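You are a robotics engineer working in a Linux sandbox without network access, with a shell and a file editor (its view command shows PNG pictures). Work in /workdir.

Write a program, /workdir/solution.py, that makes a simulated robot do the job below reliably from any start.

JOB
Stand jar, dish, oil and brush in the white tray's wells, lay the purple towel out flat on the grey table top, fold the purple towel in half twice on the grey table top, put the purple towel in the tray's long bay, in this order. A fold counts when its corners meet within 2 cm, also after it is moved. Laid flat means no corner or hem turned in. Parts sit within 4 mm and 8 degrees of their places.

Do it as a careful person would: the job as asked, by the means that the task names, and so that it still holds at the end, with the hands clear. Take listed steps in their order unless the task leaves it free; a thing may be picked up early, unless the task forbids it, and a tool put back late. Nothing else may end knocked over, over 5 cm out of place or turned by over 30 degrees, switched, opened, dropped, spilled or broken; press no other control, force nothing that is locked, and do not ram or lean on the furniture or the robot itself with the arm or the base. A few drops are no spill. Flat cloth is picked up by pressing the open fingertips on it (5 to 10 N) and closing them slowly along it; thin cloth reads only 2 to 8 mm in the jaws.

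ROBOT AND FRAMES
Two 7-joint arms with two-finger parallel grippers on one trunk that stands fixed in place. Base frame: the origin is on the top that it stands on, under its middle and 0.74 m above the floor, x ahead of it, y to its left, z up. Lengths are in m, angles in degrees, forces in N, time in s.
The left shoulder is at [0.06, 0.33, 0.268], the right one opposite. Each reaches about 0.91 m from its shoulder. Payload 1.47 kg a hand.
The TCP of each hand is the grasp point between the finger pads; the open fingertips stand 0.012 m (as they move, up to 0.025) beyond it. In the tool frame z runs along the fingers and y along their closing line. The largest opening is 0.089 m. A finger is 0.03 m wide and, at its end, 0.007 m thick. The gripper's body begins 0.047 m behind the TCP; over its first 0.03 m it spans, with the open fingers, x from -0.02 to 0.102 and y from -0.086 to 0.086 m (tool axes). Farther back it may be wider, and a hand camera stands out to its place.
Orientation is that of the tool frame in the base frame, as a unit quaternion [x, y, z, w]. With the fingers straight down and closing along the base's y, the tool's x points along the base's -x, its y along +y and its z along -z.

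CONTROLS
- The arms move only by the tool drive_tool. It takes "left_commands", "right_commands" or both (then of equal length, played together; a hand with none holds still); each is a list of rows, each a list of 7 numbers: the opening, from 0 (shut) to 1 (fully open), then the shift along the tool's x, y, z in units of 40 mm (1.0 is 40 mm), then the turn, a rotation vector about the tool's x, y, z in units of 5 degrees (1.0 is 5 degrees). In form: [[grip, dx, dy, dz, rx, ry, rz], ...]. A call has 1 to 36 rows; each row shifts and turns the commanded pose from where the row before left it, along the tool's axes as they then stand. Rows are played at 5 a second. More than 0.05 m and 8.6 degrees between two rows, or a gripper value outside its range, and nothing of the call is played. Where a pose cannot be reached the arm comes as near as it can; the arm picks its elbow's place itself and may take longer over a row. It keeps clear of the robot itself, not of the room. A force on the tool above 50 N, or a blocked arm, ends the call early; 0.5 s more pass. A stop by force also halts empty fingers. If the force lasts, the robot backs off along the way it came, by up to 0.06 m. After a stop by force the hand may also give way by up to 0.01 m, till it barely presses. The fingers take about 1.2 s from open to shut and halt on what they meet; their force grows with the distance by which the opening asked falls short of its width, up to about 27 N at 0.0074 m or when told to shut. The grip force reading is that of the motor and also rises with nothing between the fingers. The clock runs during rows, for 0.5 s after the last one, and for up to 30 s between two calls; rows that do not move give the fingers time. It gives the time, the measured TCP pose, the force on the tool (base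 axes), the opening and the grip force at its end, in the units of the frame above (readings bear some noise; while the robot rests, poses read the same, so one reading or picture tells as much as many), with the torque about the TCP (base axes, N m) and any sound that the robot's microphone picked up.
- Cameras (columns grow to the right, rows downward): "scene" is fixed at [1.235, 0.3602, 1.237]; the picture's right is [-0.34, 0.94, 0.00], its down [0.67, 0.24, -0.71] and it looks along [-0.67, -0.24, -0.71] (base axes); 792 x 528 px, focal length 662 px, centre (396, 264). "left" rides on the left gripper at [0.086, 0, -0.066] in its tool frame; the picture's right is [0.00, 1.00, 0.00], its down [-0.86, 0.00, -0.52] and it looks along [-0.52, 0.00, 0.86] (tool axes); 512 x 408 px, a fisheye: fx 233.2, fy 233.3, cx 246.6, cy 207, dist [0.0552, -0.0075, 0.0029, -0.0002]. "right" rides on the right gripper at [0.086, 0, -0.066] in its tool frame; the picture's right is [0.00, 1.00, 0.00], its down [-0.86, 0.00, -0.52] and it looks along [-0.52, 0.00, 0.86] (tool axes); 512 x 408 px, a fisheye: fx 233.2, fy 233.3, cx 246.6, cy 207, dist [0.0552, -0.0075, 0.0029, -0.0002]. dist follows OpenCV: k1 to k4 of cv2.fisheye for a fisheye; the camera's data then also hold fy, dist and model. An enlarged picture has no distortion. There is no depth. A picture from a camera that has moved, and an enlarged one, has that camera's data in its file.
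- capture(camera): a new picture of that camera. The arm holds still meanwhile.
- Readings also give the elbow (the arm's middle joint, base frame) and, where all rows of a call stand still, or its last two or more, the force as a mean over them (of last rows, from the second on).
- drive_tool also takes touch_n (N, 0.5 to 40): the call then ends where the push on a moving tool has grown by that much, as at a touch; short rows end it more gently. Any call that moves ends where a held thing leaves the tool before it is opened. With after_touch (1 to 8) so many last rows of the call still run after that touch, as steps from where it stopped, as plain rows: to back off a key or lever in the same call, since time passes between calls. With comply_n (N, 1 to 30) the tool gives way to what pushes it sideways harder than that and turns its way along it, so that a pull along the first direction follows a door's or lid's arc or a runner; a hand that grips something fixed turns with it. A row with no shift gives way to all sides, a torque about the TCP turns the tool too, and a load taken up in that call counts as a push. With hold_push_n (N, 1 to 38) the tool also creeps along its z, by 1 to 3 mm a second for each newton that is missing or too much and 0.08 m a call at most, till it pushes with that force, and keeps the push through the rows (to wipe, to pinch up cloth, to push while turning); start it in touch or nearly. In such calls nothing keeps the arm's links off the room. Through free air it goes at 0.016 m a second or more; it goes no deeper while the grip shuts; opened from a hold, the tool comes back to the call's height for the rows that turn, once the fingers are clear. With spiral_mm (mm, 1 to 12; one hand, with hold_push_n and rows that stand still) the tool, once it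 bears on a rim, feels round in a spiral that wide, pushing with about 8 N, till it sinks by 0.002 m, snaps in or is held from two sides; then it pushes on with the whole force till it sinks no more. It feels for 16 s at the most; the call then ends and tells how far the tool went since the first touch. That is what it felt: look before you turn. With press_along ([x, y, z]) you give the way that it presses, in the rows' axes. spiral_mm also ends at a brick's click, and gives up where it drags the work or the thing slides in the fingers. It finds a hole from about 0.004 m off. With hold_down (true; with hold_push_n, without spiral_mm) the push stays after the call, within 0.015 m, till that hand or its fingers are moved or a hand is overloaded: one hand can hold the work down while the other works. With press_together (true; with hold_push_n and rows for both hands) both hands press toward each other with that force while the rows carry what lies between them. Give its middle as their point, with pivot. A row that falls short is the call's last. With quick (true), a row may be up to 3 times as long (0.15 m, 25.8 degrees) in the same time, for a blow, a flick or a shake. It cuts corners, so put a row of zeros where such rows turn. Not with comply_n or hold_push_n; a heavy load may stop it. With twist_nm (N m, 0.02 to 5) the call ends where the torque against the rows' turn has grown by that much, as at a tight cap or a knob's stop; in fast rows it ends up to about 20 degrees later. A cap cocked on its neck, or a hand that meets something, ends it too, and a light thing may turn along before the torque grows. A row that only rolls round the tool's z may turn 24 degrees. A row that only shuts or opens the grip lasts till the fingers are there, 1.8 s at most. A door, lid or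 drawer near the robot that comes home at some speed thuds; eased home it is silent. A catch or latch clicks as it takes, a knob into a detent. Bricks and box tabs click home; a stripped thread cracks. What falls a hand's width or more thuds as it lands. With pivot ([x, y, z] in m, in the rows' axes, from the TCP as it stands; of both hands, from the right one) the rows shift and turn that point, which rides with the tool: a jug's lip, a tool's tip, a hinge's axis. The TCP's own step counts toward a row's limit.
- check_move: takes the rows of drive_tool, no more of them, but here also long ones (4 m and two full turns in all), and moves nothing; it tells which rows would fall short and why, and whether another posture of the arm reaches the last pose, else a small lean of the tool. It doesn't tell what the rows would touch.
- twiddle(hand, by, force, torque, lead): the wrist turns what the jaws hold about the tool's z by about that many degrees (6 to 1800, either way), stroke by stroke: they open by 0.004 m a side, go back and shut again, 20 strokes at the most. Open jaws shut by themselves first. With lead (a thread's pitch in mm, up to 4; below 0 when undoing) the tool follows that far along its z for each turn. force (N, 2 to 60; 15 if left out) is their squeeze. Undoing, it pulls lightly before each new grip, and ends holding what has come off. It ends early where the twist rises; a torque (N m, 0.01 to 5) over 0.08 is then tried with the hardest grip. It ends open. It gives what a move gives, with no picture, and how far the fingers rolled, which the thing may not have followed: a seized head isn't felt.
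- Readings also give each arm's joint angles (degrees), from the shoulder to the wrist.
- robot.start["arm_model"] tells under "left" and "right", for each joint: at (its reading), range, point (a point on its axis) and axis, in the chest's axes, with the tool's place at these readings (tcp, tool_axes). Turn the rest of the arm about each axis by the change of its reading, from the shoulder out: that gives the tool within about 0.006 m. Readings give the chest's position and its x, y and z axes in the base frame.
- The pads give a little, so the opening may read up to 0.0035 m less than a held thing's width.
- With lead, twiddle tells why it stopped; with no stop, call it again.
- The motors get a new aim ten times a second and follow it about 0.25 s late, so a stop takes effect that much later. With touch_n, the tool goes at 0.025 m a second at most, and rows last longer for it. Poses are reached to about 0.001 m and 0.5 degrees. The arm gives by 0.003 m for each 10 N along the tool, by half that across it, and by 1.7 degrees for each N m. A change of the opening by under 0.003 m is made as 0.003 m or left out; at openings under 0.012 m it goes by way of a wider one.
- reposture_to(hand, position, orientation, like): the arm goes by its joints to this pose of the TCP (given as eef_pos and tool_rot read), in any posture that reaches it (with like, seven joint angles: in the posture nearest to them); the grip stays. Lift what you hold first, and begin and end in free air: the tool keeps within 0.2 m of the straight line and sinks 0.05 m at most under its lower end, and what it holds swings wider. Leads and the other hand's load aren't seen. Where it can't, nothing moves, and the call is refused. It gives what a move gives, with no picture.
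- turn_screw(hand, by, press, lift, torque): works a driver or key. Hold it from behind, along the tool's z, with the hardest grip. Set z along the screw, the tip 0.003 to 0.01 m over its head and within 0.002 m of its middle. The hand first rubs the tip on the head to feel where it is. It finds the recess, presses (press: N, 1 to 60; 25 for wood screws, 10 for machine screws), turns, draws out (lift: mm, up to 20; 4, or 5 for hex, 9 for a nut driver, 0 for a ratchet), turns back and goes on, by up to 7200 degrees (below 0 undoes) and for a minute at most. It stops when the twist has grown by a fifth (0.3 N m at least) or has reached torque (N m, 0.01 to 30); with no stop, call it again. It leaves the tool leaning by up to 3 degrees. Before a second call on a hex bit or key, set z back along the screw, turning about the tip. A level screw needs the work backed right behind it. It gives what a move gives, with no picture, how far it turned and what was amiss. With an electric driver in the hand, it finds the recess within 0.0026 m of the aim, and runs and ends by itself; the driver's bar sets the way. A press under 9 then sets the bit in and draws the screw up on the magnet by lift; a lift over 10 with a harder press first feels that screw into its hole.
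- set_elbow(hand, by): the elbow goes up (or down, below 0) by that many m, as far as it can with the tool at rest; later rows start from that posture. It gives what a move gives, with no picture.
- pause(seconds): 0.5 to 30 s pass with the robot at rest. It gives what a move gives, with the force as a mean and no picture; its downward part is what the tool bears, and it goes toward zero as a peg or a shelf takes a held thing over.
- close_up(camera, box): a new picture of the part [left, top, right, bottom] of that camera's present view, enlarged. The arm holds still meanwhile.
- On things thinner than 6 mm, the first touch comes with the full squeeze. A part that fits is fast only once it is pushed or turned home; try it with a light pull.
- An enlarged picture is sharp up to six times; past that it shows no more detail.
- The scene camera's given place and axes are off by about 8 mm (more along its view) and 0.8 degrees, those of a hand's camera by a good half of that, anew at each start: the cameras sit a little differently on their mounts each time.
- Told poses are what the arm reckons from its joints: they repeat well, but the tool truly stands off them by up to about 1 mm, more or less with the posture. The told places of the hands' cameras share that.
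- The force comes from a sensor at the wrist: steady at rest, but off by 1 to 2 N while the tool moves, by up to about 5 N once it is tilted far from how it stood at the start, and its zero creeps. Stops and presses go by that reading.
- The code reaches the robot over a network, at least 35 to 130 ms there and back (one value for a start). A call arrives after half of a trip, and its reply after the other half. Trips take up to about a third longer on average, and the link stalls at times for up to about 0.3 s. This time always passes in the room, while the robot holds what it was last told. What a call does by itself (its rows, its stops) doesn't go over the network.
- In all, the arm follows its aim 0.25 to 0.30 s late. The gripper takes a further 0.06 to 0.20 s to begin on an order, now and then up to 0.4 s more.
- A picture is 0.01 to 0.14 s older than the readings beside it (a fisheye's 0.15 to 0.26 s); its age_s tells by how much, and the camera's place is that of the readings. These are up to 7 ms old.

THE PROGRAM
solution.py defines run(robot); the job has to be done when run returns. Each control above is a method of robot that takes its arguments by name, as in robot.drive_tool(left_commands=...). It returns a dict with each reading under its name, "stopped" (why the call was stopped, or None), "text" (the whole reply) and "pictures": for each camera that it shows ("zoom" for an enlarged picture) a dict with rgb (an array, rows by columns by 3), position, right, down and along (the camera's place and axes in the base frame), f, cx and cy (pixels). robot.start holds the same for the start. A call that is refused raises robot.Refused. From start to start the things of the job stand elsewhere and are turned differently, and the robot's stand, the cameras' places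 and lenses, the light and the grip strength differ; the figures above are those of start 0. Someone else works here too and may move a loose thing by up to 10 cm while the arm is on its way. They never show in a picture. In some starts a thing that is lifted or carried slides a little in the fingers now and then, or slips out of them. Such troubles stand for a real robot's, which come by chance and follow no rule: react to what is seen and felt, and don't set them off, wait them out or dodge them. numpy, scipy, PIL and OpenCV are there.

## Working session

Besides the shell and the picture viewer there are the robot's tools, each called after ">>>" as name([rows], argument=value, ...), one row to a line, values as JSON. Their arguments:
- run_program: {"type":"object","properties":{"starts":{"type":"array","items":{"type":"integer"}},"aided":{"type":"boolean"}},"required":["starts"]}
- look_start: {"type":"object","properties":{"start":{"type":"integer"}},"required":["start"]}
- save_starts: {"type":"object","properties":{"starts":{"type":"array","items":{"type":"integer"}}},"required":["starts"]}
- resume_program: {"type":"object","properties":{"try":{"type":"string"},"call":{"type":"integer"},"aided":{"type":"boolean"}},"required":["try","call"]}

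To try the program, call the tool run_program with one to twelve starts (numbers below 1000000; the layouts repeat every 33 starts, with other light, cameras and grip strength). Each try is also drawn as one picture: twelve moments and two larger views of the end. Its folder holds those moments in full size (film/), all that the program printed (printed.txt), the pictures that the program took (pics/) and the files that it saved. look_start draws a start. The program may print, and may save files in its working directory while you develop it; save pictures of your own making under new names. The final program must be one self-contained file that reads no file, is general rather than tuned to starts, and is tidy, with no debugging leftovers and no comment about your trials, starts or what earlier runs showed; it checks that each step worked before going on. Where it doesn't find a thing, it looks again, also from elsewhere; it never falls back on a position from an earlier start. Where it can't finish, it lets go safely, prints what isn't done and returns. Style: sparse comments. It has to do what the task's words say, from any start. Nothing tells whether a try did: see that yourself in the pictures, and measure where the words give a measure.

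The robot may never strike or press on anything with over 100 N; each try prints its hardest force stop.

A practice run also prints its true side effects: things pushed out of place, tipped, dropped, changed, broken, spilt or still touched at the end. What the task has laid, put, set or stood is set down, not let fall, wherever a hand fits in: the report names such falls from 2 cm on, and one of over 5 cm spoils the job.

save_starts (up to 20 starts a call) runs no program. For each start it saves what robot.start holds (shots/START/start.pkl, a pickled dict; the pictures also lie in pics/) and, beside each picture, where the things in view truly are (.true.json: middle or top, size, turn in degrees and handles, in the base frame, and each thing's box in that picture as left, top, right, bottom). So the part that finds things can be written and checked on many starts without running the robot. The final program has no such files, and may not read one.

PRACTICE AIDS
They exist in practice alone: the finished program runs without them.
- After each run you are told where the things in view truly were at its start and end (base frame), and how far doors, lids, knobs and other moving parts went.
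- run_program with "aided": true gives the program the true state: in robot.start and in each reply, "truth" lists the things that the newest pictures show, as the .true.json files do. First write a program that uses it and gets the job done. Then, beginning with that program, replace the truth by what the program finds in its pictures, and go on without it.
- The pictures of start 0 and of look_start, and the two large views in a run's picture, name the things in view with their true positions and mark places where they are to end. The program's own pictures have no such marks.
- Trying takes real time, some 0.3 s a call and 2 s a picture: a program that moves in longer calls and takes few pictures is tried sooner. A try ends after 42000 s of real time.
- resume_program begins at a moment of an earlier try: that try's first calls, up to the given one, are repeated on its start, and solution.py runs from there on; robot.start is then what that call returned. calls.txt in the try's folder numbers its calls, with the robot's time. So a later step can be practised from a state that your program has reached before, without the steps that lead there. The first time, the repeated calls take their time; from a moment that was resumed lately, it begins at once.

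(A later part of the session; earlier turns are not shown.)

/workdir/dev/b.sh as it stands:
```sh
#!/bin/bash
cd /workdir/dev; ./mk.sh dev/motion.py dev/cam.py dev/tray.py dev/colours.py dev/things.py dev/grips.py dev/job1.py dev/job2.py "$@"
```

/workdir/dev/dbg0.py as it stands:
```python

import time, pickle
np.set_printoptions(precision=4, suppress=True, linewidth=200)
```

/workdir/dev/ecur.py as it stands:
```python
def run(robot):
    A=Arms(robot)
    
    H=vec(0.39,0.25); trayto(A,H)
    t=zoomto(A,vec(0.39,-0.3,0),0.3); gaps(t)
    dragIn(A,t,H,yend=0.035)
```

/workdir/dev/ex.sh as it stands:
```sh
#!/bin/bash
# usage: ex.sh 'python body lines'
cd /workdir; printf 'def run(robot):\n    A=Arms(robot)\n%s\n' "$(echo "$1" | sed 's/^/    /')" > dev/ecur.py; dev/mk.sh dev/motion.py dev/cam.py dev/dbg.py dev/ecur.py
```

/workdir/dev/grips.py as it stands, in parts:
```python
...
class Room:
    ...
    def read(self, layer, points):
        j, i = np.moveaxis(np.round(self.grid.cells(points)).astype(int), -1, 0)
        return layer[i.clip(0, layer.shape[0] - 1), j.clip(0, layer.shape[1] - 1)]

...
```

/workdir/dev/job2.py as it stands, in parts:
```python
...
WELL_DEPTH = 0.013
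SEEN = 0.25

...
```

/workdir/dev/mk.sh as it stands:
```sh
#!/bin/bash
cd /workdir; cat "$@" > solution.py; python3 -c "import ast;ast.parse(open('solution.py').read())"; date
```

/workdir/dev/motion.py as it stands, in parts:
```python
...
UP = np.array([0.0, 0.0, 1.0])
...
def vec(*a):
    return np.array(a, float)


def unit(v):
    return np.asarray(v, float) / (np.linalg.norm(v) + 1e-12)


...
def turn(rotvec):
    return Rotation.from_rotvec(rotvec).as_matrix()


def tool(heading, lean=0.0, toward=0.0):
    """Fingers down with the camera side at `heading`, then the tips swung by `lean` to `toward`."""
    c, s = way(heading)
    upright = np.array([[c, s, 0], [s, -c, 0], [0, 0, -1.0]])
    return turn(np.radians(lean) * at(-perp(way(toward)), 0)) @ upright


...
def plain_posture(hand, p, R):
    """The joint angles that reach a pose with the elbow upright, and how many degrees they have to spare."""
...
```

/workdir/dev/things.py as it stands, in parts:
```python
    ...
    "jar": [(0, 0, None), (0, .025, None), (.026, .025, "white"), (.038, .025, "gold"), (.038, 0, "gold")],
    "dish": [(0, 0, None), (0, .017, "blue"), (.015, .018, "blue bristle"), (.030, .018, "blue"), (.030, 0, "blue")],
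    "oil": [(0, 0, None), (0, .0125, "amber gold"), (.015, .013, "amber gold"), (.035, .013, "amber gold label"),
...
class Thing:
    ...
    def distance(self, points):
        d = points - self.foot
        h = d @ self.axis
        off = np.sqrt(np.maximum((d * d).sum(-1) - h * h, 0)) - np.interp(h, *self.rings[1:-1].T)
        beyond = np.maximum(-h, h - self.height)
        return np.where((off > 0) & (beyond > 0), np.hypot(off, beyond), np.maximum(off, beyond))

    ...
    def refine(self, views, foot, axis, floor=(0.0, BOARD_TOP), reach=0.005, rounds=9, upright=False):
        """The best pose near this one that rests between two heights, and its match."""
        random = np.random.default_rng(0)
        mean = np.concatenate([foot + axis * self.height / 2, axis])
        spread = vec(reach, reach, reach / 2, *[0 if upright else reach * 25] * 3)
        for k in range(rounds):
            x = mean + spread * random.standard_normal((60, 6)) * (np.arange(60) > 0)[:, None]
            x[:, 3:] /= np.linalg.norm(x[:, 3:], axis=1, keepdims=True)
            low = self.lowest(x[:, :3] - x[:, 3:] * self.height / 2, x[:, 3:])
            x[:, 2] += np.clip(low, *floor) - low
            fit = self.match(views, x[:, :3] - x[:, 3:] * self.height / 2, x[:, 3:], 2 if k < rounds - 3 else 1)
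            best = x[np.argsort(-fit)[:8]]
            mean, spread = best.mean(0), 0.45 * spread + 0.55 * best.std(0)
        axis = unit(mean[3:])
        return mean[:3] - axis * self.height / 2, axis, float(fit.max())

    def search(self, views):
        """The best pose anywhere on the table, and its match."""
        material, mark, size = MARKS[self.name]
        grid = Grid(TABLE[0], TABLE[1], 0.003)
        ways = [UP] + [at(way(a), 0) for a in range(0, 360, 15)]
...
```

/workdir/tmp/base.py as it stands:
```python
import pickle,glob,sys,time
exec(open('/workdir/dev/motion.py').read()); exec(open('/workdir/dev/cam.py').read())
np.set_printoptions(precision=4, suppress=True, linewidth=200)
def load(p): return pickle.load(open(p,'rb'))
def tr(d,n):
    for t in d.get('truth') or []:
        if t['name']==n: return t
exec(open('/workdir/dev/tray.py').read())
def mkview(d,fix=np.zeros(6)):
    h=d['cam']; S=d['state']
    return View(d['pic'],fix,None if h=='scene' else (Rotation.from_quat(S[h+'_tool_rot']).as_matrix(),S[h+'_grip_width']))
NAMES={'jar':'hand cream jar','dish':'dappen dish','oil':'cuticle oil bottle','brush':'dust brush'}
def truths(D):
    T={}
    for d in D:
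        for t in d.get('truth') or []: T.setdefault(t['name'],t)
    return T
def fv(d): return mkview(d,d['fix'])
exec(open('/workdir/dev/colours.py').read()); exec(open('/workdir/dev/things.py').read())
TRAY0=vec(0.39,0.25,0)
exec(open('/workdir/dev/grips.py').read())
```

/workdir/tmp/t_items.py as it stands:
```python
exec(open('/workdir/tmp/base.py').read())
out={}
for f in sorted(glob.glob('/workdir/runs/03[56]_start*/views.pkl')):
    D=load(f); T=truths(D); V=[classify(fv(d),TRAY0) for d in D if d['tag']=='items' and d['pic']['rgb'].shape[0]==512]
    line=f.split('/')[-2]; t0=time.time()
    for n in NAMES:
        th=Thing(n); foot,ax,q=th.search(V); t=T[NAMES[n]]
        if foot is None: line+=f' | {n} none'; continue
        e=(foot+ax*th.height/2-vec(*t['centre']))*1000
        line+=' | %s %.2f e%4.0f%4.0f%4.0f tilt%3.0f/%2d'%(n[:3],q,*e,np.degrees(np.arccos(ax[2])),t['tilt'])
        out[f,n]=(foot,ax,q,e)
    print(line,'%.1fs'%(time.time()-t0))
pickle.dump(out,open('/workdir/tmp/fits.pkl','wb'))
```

View /workdir/tmp/a.jpg

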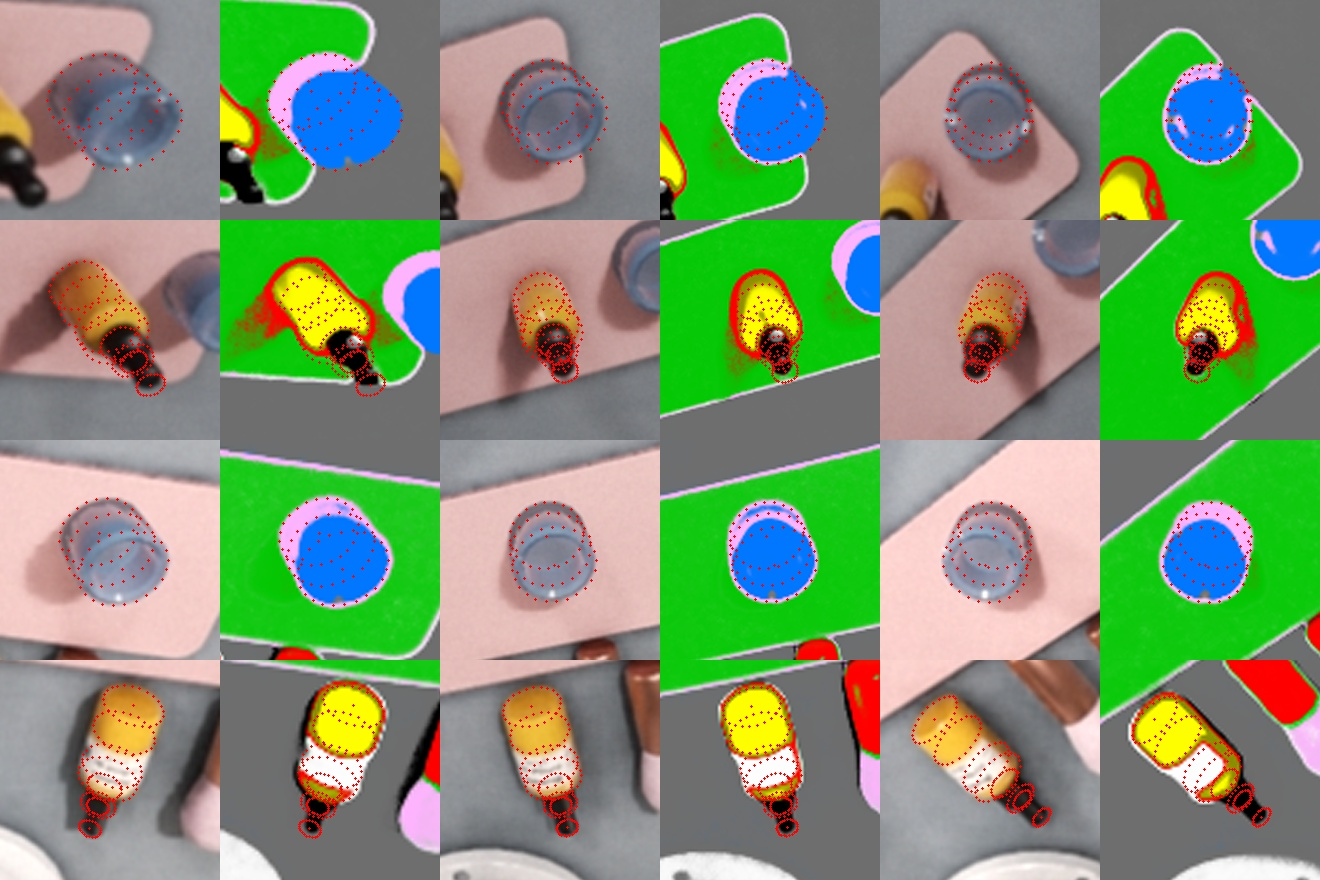

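```bash
cd /workdir && python3 - <<'E'
s=open('dev/things.py').read()
s=s.replace('''(.015, .018, "blue bristle"), (.030, .018, "blue"), (.030, 0, "blue")]''','''(.030, .018, "blue bristle"), (.030, .012, "blue bristle"),
             (.030, 0, "blue")]''')
s=s.replace('''(0, .017, "blue"), ''','''(0, .018, "blue"), ''')
s=s.replace('''        axis = unit(mean[3:])
        return mean[:3] - axis * self.height / 2, axis, float(fit.max())
''','''        axis = unit(mean[3:])
        if axis[2] > 0.85 and not upright:
            level = self.refine(views, mean[:3] - UP * self.height / 2, UP, floor, 0.002, 5, True)
            if level[2] > fit.max() - 0.025 or self.height > 0.05:
                return level
        return mean[:3] - axis * self.height / 2, axis, float(fit.max())
''')
s=s.replace("np.interp(h, *self.rings[1:-1].T)","np.interp(h, *self.rings[1:np.argmax(self.rings[:, 0]) + 1].T)")
open('dev/things.py','w').write(s)
E
sed -i 's/03\[56\]_start/03[5-9]_start/' tmp/t_items.py; sed -i 's/^SEEN = 0.25/SEEN = 0.1/' dev/job2.py; python3 tmp/t_items.py;  dev/b.sh dev/dbg0.py dev/e21.py
```

```text
035_start0 | jar 0.58 e  -1   0   1 tilt 14/13 | dis 0.70 e  -0  -1   0 tilt 18/20 | oil 0.36 e   0   0   0 tilt  0/ 0 | bru 0.24 e   0  -1   1 tilt 85/86 1.1s
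035_start1 | jar 0.65 e  -0  -0   0 tilt 13/14 | dis 0.47 e  -1  -0   1 tilt 17/17 | oil 0.45 e  -1  -0   0 tilt  0/ 0 | bru 0.69 e   0  -1   1 tilt 86/86 0.9s
035_start2 | jar 0.56 e  -2  -0  -0 tilt  0/ 0 | dis 0.84 e  -1  -0   0 tilt  0/ 0 | oil 0.42 e  -1   0   0 tilt  0/ 0 | bru 0.36 e  -0  -0   3 tilt 86/86 1.2s
036_start11 | jar 0.46 e  -1   1  -6 tilt  0/ 0 | dis 0.52 e   2  -1  -2 tilt  0/ 0 | oil 0.26 e   5   1   0 tilt 92/90 | bru 0.27 e   3   1   1 tilt 87/86 1.1s
036_start13 | jar 0.45 e  -2   0  -3 tilt  0/ 0 | dis 0.80 e   1  -1  -0 tilt 17/21 | oil 0.28 e   1  -0   0 tilt 90/90 | bru 0.26 e  -1  -1  -2 tilt  0/ 0 1.1s
036_start17 | jar 0.31 e  -2   1  -1 tilt  0/ 0 | dis 0.35 e   1   0   0 tilt  0/19 | oil 0.57 e  -0   0   0 tilt 92/90 | bru 0.55 e  -0  -0   1 tilt 86/86 1.3s
036_start20 | jar 0.12 e  -0   3  -5 tilt  0/13 | dis 0.53 e  -0   0   0 tilt 15/17 | oil 0.11 e  -1   0   0 tilt  0/ 0 | bru 0.42 e   1   0   2 tilt 87/86 1.1s
036_start21 | jar 0.39 e  -1  -1   0 tilt  9/11 | dis 0.79 e  -1  -1   0 tilt  0/ 0 | oil 0.20 e  -2  -0  -1 tilt  0/ 0 | bru 0.21 e  -3  -0  -2 tilt  0/ 0 1.1s
036_start23 | jar 0.41 e   0  -1  -0 tilt 12/13 | dis 0.58 e  -1  -0  -0 tilt  0/ 0 | oil 0.68 e   0   0   1 tilt 87/88 | bru 0.37 e  -0   0   0 tilt 86/86 1.0s
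036_start24 | jar 0.51 e  -0  -0   1 tilt 15/13 | dis 0.66 e  -2   0  -0 tilt  0/ 0 | oil 0.15 e   0   0   1 tilt 94/90 | bru 0.42 e  -1   1   1 tilt 87/86 1.0s
036_start28 | jar 0.42 e  -2   1  -4 tilt  0/ 0 | dis 0.79 e   0   0   0 tilt  0/ 0 | oil 0.19 e  -2  -1  -3 tilt  0/ 0 | bru 0.40 e   2  -0   1 tilt 86/86 1.0s
036_start30 | jar 0.50 e  -3   2  -1 tilt  8/11 | dis 0.72 e  -1  -0  -0 tilt 17/21 | oil 0.77 e  -0   1   0 tilt 92/90 | bru 0.32 e  -0   2   0 tilt 86/86 1.0s
036_start31 | jar 0.38 e  -4   1  -6 tilt  0/ 0 | dis 0.71 e  -1   0  -0 tilt  0/ 0 | oil 0.45 e  -0   2  -3 tilt 75/70 | bru 0.55 e   0   1  -1 tilt 84/82 1.0s
036_start4 | jar 0.44 e  -3   1  -3 tilt  0/ 0 | dis 0.57 e  -0  -0  -0 tilt 17/20 | oil 0.14 e  -6   0  -5 tilt  0/ 0 | bru 0.32 e  -1   1  -0 tilt  0/ 0 1.1s
036_start7 | jar 0.30 e  -1   1  -0 tilt 11/13 | dis 0.45 e  -1   0  -0 tilt  0/ 0 | oil 0.60 e   1   1   0 tilt 92/90 | bru 0.28 e  -2   0  -2 tilt  0/ 0 1.3s
037_start0 | jar 0.49 e  -1   0   0 tilt 14/13 | dis 0.87 e  -1  -1  -0 tilt 17/20 | oil 0.27 e  -1  -0   0 tilt  0/ 0 | bru 0.50 e   0  -0   0 tilt 86/86 1.1s
037_start24 | jar 0.67 e  -2  -0   0 tilt 14/13 | dis 0.84 e  -2   1   0 tilt  0/ 0 | oil 0.48 e  -2   0   0 tilt 93/90 | bru 0.61 e  -2   1   2 tilt 88/86 1.0s
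037_start3 | jar 0.57 e  -1   1  -0 tilt 12/13 | dis 0.78 e  -1   0  -0 tilt  0/ 0 | oil 0.29 e  -2  -0   0 tilt  0/ 0 | bru 0.47 e  -1   0   0 tilt  0/ 0 1.1s
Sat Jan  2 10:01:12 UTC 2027
```

>>> run_program(starts=[0,3,24], aided=true)

```text
start 0: the program crashed; ended at 848 s after 565 calls; force stops 0; side effects: none; picture: runs/038_start0/film.png
truly, at the start (base frame, m): manicure tray middle [0.312, 0.238, 0.009], turned -98.0 degrees; hand cream jar middle [0.237, -0.255, 0.024], turned 22.0 degrees; dappen dish middle [0.228, -0.388, 0.02], turned -107.0 degrees; cuticle oil bottle middle [0.316, -0.495, 0.044], turned 0.0 degrees; dust brush middle [0.199, -0.51, 0.013], turned -85.0 degrees; purple towel middle [0.48, -0.365, 0.022], its own corners [[0.4, -0.291, 0.027], [0.607, -0.33, 0.004], [0.48, -0.478, 0.003], [0.477, -0.289, 0.007]], 27% lying open; grey table top top [0.225, -0.05, 0.0], turned 90.0 degrees; tray's long bay top [0.276, 0.243, 0.004], turned -98.0 degrees
truly, at the end (base frame, m): manicure tray middle [0.389, 0.25, 0.009], turned 0.0 degrees; hand cream jar middle [0.324, 0.384, 0.023], turned 21.0 degrees; dappen dish middle [0.381, 0.383, 0.019], turned -120.0 degrees; cuticle oil bottle middle [0.425, 0.384, 0.042], turned 2.0 degrees; dust brush middle [0.203, -0.462, 0.013], turned 87.0 degrees; purple towel middle [0.48, -0.365, 0.022], its own corners [[0.4, -0.291, 0.027], [0.607, -0.33, 0.004], [0.48, -0.478, 0.003], [0.477, -0.289, 0.007]], 27% lying open; grey table top top [0.225, -0.05, 0.0], turned 90.0 degrees; tray's long bay top [0.388, 0.214, 0.004], turned 0.0 degrees; care board middle [0.281, -0.384, 0.003], turned 94.0 degrees
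6 0.67
 hover False brush e[-1. -1.  0.] tilt 86/86 False
survey 584.8 [ 0.2024 -0.463   0.0131] | brush e[-1. -1.  0.] tilt 86/86 0.67
 hover False brush e[-1. -1.  0.] tilt 86/86 False
survey 604.4 [ 0.2024 -0.4628  0.0131] | brush e[-1. -1.  0.] tilt 86/86 0.66
 hover False brush e[-1. -1.  0.] tilt 86/86 False
survey 622.7 [ 0.2024 -0.4629  0.0131] | brush e[-1. -1.  0.] tilt 86/86 0.67
 hover False brush e[-1. -1.  0.] tilt 86/86 False
survey 640.9 [ 0.2023 -0.4629  0.0131] | brush e[-1. -1.  0.] tilt 86/86 0.66
 hover False brush e[-1. -1.  0.] tilt 86/86 False
survey 660.8 [ 0.2025 -0.4629  0.0131] | brush e[-1. -1.  0.] tilt 86/86 0.66
 hover False brush e[-1. -1.  0.] tilt 86/86 False
survey 678.9 [ 0.2023 -0.463   0.013 ] | brush e[-1. -1.  0.] tilt 86/86 0.66
 hover False brush e[-1. -1.  0.] tilt 86/86 False
survey 696.8 [ 0.2025 -0.4628  0.013 ] | brush e[-1. -1.  0.] tilt 86/86 0.66
 hover False brush e[-1. -1.  0.] tilt 86/86 False
survey 715.3 [ 0.2024 -0.4629  0.013 ] | brush e[-0. -1.  0.] tilt 86/86 0.66
 hover False brush e[-0. -1.  0.] tilt 86/86 False
survey 733.7 [ 0.2026 -0.4629  0.0131] | brush e[-1. -1.  0.] tilt 86/86 0.67
 hover False brush e[-1. -1.  0.] tilt 86/86 False
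survey 751.9 [ 0.2023 -0.463   0.013 ] | brush e[-0. -1.  0.] tilt 86/86 0.66
 hover False brush e[-0. -1.  0.] tilt 86/86 False
survey 770.0 [ 0.2025 -0.4629  0.0131] | brush e[-1. -1.  0.] tilt 86/86 0.66
 hover False brush e[-1. -1.  0.] tilt 86/86 False
survey 788.3 [ 0.2025 -0.463   0.013 ] | brush e[-0. -1.  0.] tilt 86/86 0.66
 hover False brush e[-0. -1.  0.] tilt 86/86 False
survey 806.0 [ 0.2025 -0.463   0.0131] | brush e[-0. -1.  0.] tilt 86/86 0.66
 hover False brush e[-0. -1.  0.] tilt 86/86 False
survey 824.1 [ 0.2025 -0.463   0.013 ] | brush e[-1. -1.  0.] tilt 86/86 0.66
 hover False brush e[-1. -1.  0.] tilt 86/86 False
survey 842.4 [ 0.2024 -0.4629  0.0131] | brush e[-1. -1.  0.] tilt 86/86 0.66
 hover False brush e[-1. -1.  0.] tilt 86/86 False
Traceback (most recent call last):
  File "solution.py", line 1121, in run
    A.fill_wells(); print('done',A.state['time'])
    ~~~~~~~~~~~~^^
  File "solution.py", line 1088, in fill_wells
    raise Failed("the wells could not be filled")
<run_path>.Failed: the wells could not be filled

start 3: the program ran to its end; ended at 437 s after 259 calls; force stops 0; side effects: none; picture: runs/038_start3/film.png
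truly, at the start (base frame, m): manicure tray middle [0.359, 0.288, 0.009], turned -176.0 degrees; hand cream jar middle [0.303, -0.252, 0.024], turned 85.0 degrees; dappen dish middle [0.298, -0.496, 0.021], turned -130.0 degrees; cuticle oil bottle middle [0.29, -0.441, 0.044], turned -80.0 degrees; dust brush middle [0.214, -0.353, 0.038], turned 13.0 degrees; purple towel middle [0.45, -0.299, 0.022], its own corners [[0.372, -0.222, 0.027], [0.578, -0.267, 0.004], [0.447, -0.412, 0.003], [0.449, -0.222, 0.007]], 27% lying open; grey table top top [0.225, -0.05, 0.0], turned 90.0 degrees; tray's long bay top [0.357, 0.324, 0.004], turned -176.0 degrees
truly, at the end (base frame, m): manicure tray middle [0.391, 0.247, 0.009], turned 1.0 degrees; hand cream jar middle [0.325, 0.38, 0.023], turned 86.0 degrees; dappen dish middle [0.382, 0.381, 0.019], turned -129.0 degrees; cuticle oil bottle middle [0.425, 0.381, 0.042], turned -78.0 degrees; dust brush middle [0.467, 0.38, 0.042], turned 12.0 degrees; purple towel middle [0.45, -0.299, 0.022], its own corners [[0.372, -0.222, 0.027], [0.578, -0.267, 0.004], [0.447, -0.412, 0.003], [0.449, -0.222, 0.007]], 27% lying open; grey table top top [0.225, -0.05, 0.0], turned 90.0 degrees; tray's long bay top [0.391, 0.211, 0.004], turned 1.0 degrees; care board middle [0.278, -0.387, 0.003], turned 95.0 degrees
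0 dz -0.4
 shut 259.5 left dish True w 35.2 sc 0 hd 1 lean 0 pitch 0 dz -0.3
 carried True [0.3801 0.3812 0.0455] hd 1 miss [-1. -0. 36.] j [31.2, -16.4, -42.9, 157.3, -19.4, 36.4, 5.9]
!! 267.9 drive_tool stopped in row 10 (left hand): the force on the tool changed by as much as was asked; the commanded pose now lies on the row's line, as far along as the tool got []
  sunk dish [-1.2543  0.1693 12.6   ] [-0.4  0.4  0.7] [-0.04, -0.03, 0.0] 0.0352
 hover True oil e[-2.  1. -0.] tilt 0/0 0.39
 shut 289.0 right oil True w 25.9 sc 32 hd -16 lean -8 pitch -8 dz -0.1
 carried True [ 0.2021 -0.0406  0.0398] hd -16 miss [ 1.  0. 34.] j [18.0, -13.2, 44.1, 155.5, 27.4, 39.0, 55.0]
!! 297.7 drive_tool stopped in row 9 (right hand): the force on the tool changed by as much as was asked; the commanded pose now lies on the row's line, as far along as the tool got []
  wells [0.3906 0.248  0.6713] 0.46458333333333335
 hover True oil e[-0.  2.  0.] tilt 0/0 0.28
 shut 330.0 left oil True w 25.6 sc 0 hd -89 lean 0 pitch 0 dz -0.6
 shut 341.3 left oil True w 25.6 sc 0 hd 1 lean 0 pitch 0 dz 0.1
 carried True [0.425  0.3814 0.05  ] hd 1 miss [-1. -1. 34.] j [43.6, -7.1, -52.4, 148.6, -9.3, 36.2, -0.3]
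!! 349.5 drive_tool stopped in row 10 (left hand): the force on the tool changed by as much as was asked; the commanded pose now lies on the row's line, as far along as the tool got []
  sunk oil [-0.4802  0.3442 12.8   ] [0.3 0.  0.6] [0.02, -0.02, 0.0] 0.0256
 hover True brush e[-1.  1.  0.] tilt 0/0 0.64
 shut 370.4 right brush True w 22.7 sc 31 hd 12 lean -29 pitch -29 dz 0.0
 carried True [ 0.4831 -0.0794  0.0329] hd 11 miss [ 3. -1. 83.] j [16.9, 35.0, 12.8, 87.1, 1.5, 86.4, 18.2]
!! 381.2 drive_tool stopped in row 9 (right hand): the force on the tool changed by as much as was asked; the commanded pose now lies on the row's line, as far along as the tool got []
  wells [0.3905 0.2479 0.6992] 0.4834123222748815
 hover True brush e[-1.  1.  0.] tilt 0/0 0.24
 shut 414.2 left brush True w 27.5 sc 0 hd -89 lean 0 pitch 0 dz -0.0
 shut 425.2 left brush True w 27.5 sc 0 hd 1 lean 0 pitch 0 dz -0.4
 carried True [0.4649 0.3818 0.06  ] hd 1 miss [ 1.  1. 35.] j [28.7, 1.7, -36.1, 139.6, 1.5, 39.5, -7.9]
!! 433.8 drive_tool stopped in row 10 (left hand): the force on the tool changed by as much as was asked; the commanded pose now lies on the row's line, as far along as the tool got []
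  sunk brush [-1.3405  1.0789 13.2   ] [-0.4  0.   0.4] [0.0, -0.04, 0.0] 0.0275
done 437.0

start 24: the program ran to its end; ended at 568 s after 325 calls; force stops 0; side effects: none; picture: runs/038_start24/film.png
truly, at the start (base frame, m): manicure tray middle [0.437, 0.32, 0.009], turned -153.0 degrees; hand cream jar middle [0.212, -0.28, 0.024], turned -122.0 degrees; dappen dish middle [0.282, -0.425, 0.021], turned -115.0 degrees; cuticle oil bottle middle [0.173, -0.387, 0.013], turned 91.0 degrees; dust brush middle [0.179, -0.439, 0.012], turned -102.0 degrees; purple towel middle [0.444, -0.346, 0.022], its own corners [[0.348, -0.293, 0.027], [0.559, -0.282, 0.004], [0.471, -0.456, 0.003], [0.422, -0.273, 0.007]], 27% lying open; grey table top top [0.225, -0.05, 0.0], turned 90.0 degrees; tray's long bay top [0.42, 0.352, 0.004], turned -153.0 degrees; care board middle [0.265, -0.37, 0.003], turned 90.0 degrees
truly, at the end (base frame, m): manicure tray middle [0.389, 0.248, 0.009], turned 0.0 degrees; hand cream jar middle [0.325, 0.382, 0.023], turned -124.0 degrees; dappen dish middle [0.381, 0.382, 0.019], turned -115.0 degrees; cuticle oil bottle middle [0.426, 0.381, 0.042], turned 33.0 degrees; dust brush middle [0.466, 0.381, 0.042], turned 105.0 degrees; purple towel middle [0.444, -0.346, 0.022], its own corners [[0.348, -0.293, 0.027], [0.559, -0.282, 0.004], [0.471, -0.456, 0.003], [0.422, -0.273, 0.007]], 27% lying open; grey table top top [0.225, -0.05, 0.0], turned 90.0 degrees; tray's long bay top [0.389, 0.212, 0.004], turned 0.0 degrees; care board middle [0.265, -0.37, 0.003], turned 90.0 degrees
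822 0.05  ] hd -0 miss [-1. -0. 36.] j [30.3, -6.0, -38.9, 148.7, -6.5, 36.3, -2.9]
!! 418.8 drive_tool stopped in row 10 (left hand): the force on the tool changed by as much as was asked; the commanded pose now lies on the row's line, as far along as the tool got []
  sunk oil [-0.466   0.6218 12.9   ] [-0.1  0.3  0.7] [-0.03, 0.03, 0.0] 0.026
 hover True brush e[-2. -0.  1.] tilt 87/86 0.41
 shut 442.0 right brush True w 20.5 sc 6 hd -179 lean 22 pitch 109 dz 0.3
 carried True [ 0.4426 -0.0604  0.0344] hd 97 miss [ -0.  -0. 108.] j [21.2, 2.4, 8.3, 132.0, 25.7, 41.4, -86.7]
!! 460.8 drive_tool stopped in row 9 (right hand): the force on the tool changed by as much as was asked; the commanded pose now lies on the row's line, as far along as the tool got []
survey 475.9 [ 0.44   -0.04    0.0145] | brush e[-2. -0.  1.] tilt 88/86 0.32
 hover True brush e[-2. -0.  0.] tilt 86/86 0.40
 shut 490.3 right brush True w 20.5 sc 28 hd 97 lean -15 pitch 71 dz -0.0
 carried True [ 0.5207 -0.0579  0.0303] hd 92 miss [ 0. -0. 35.] j [-17.6, 38.9, 28.3, 118.4, 75.3, 56.7, -149.5]
!! 498.6 drive_tool stopped in row 8 (right hand): the force on the tool changed by as much as was asked; the commanded pose now lies on the row's line, as far along as the tool got []
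  wells [ 0.3892  0.2491 -0.0721] 0.3886255924170616
 hover True brush e[-2.  2.  0.] tilt 0/0 0.11
 shut 531.5 left brush True w 27.6 sc 0 hd -90 lean 0 pitch 0 dz -0.6
 shut 542.6 left brush True w 27.3 sc 0 hd -0 lean 0 pitch 0 dz -0.0
 carried True [0.4654 0.382  0.06  ] hd -0 miss [-1.  0. 36.] j [25.9, 0.9, -33.3, 140.2, 1.0, 39.1, -7.9]
!! 550.0 drive_tool stopped in row 5 (left hand): the force on the tool changed by as much as was asked; the commanded pose now lies on the row's line, as far along as the tool got []
  sunk brush [-0.3126  0.5398  1.7   ] [0.1 0.8 1. ] [-0.04, 0.05, -0.01] 0.0273
!! 563.9 drive_tool stopped in row 3 (left hand): it sank and bears again, or is held from two sides; the commanded pose is now the measured one []
  spiral [ 0.3874 -2.5602 15.4   ] stopped in row 3 (left hand): it sank and bears again, or is held from two sides; the commanded pose is now the measured one time: 563.9
left_eef_pos: [0.465, 0.3846, 0.0566]
left_tool_rot: [1.0, -0.007, 0.002, 0.0]
left_wrist_force: [-0.3, 0.2, 0.9]
left_mean force: [-0.21, 0.41, 7.16]
left_ft_torque: [0.04, 0.03, 0.0]
left_grip_width: 0.0288
left_gripper_force: 25.8
left_joint angles: [24.0, 7.6, -31.0, 141.6, 7.5, 31.9
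done 567.3
```

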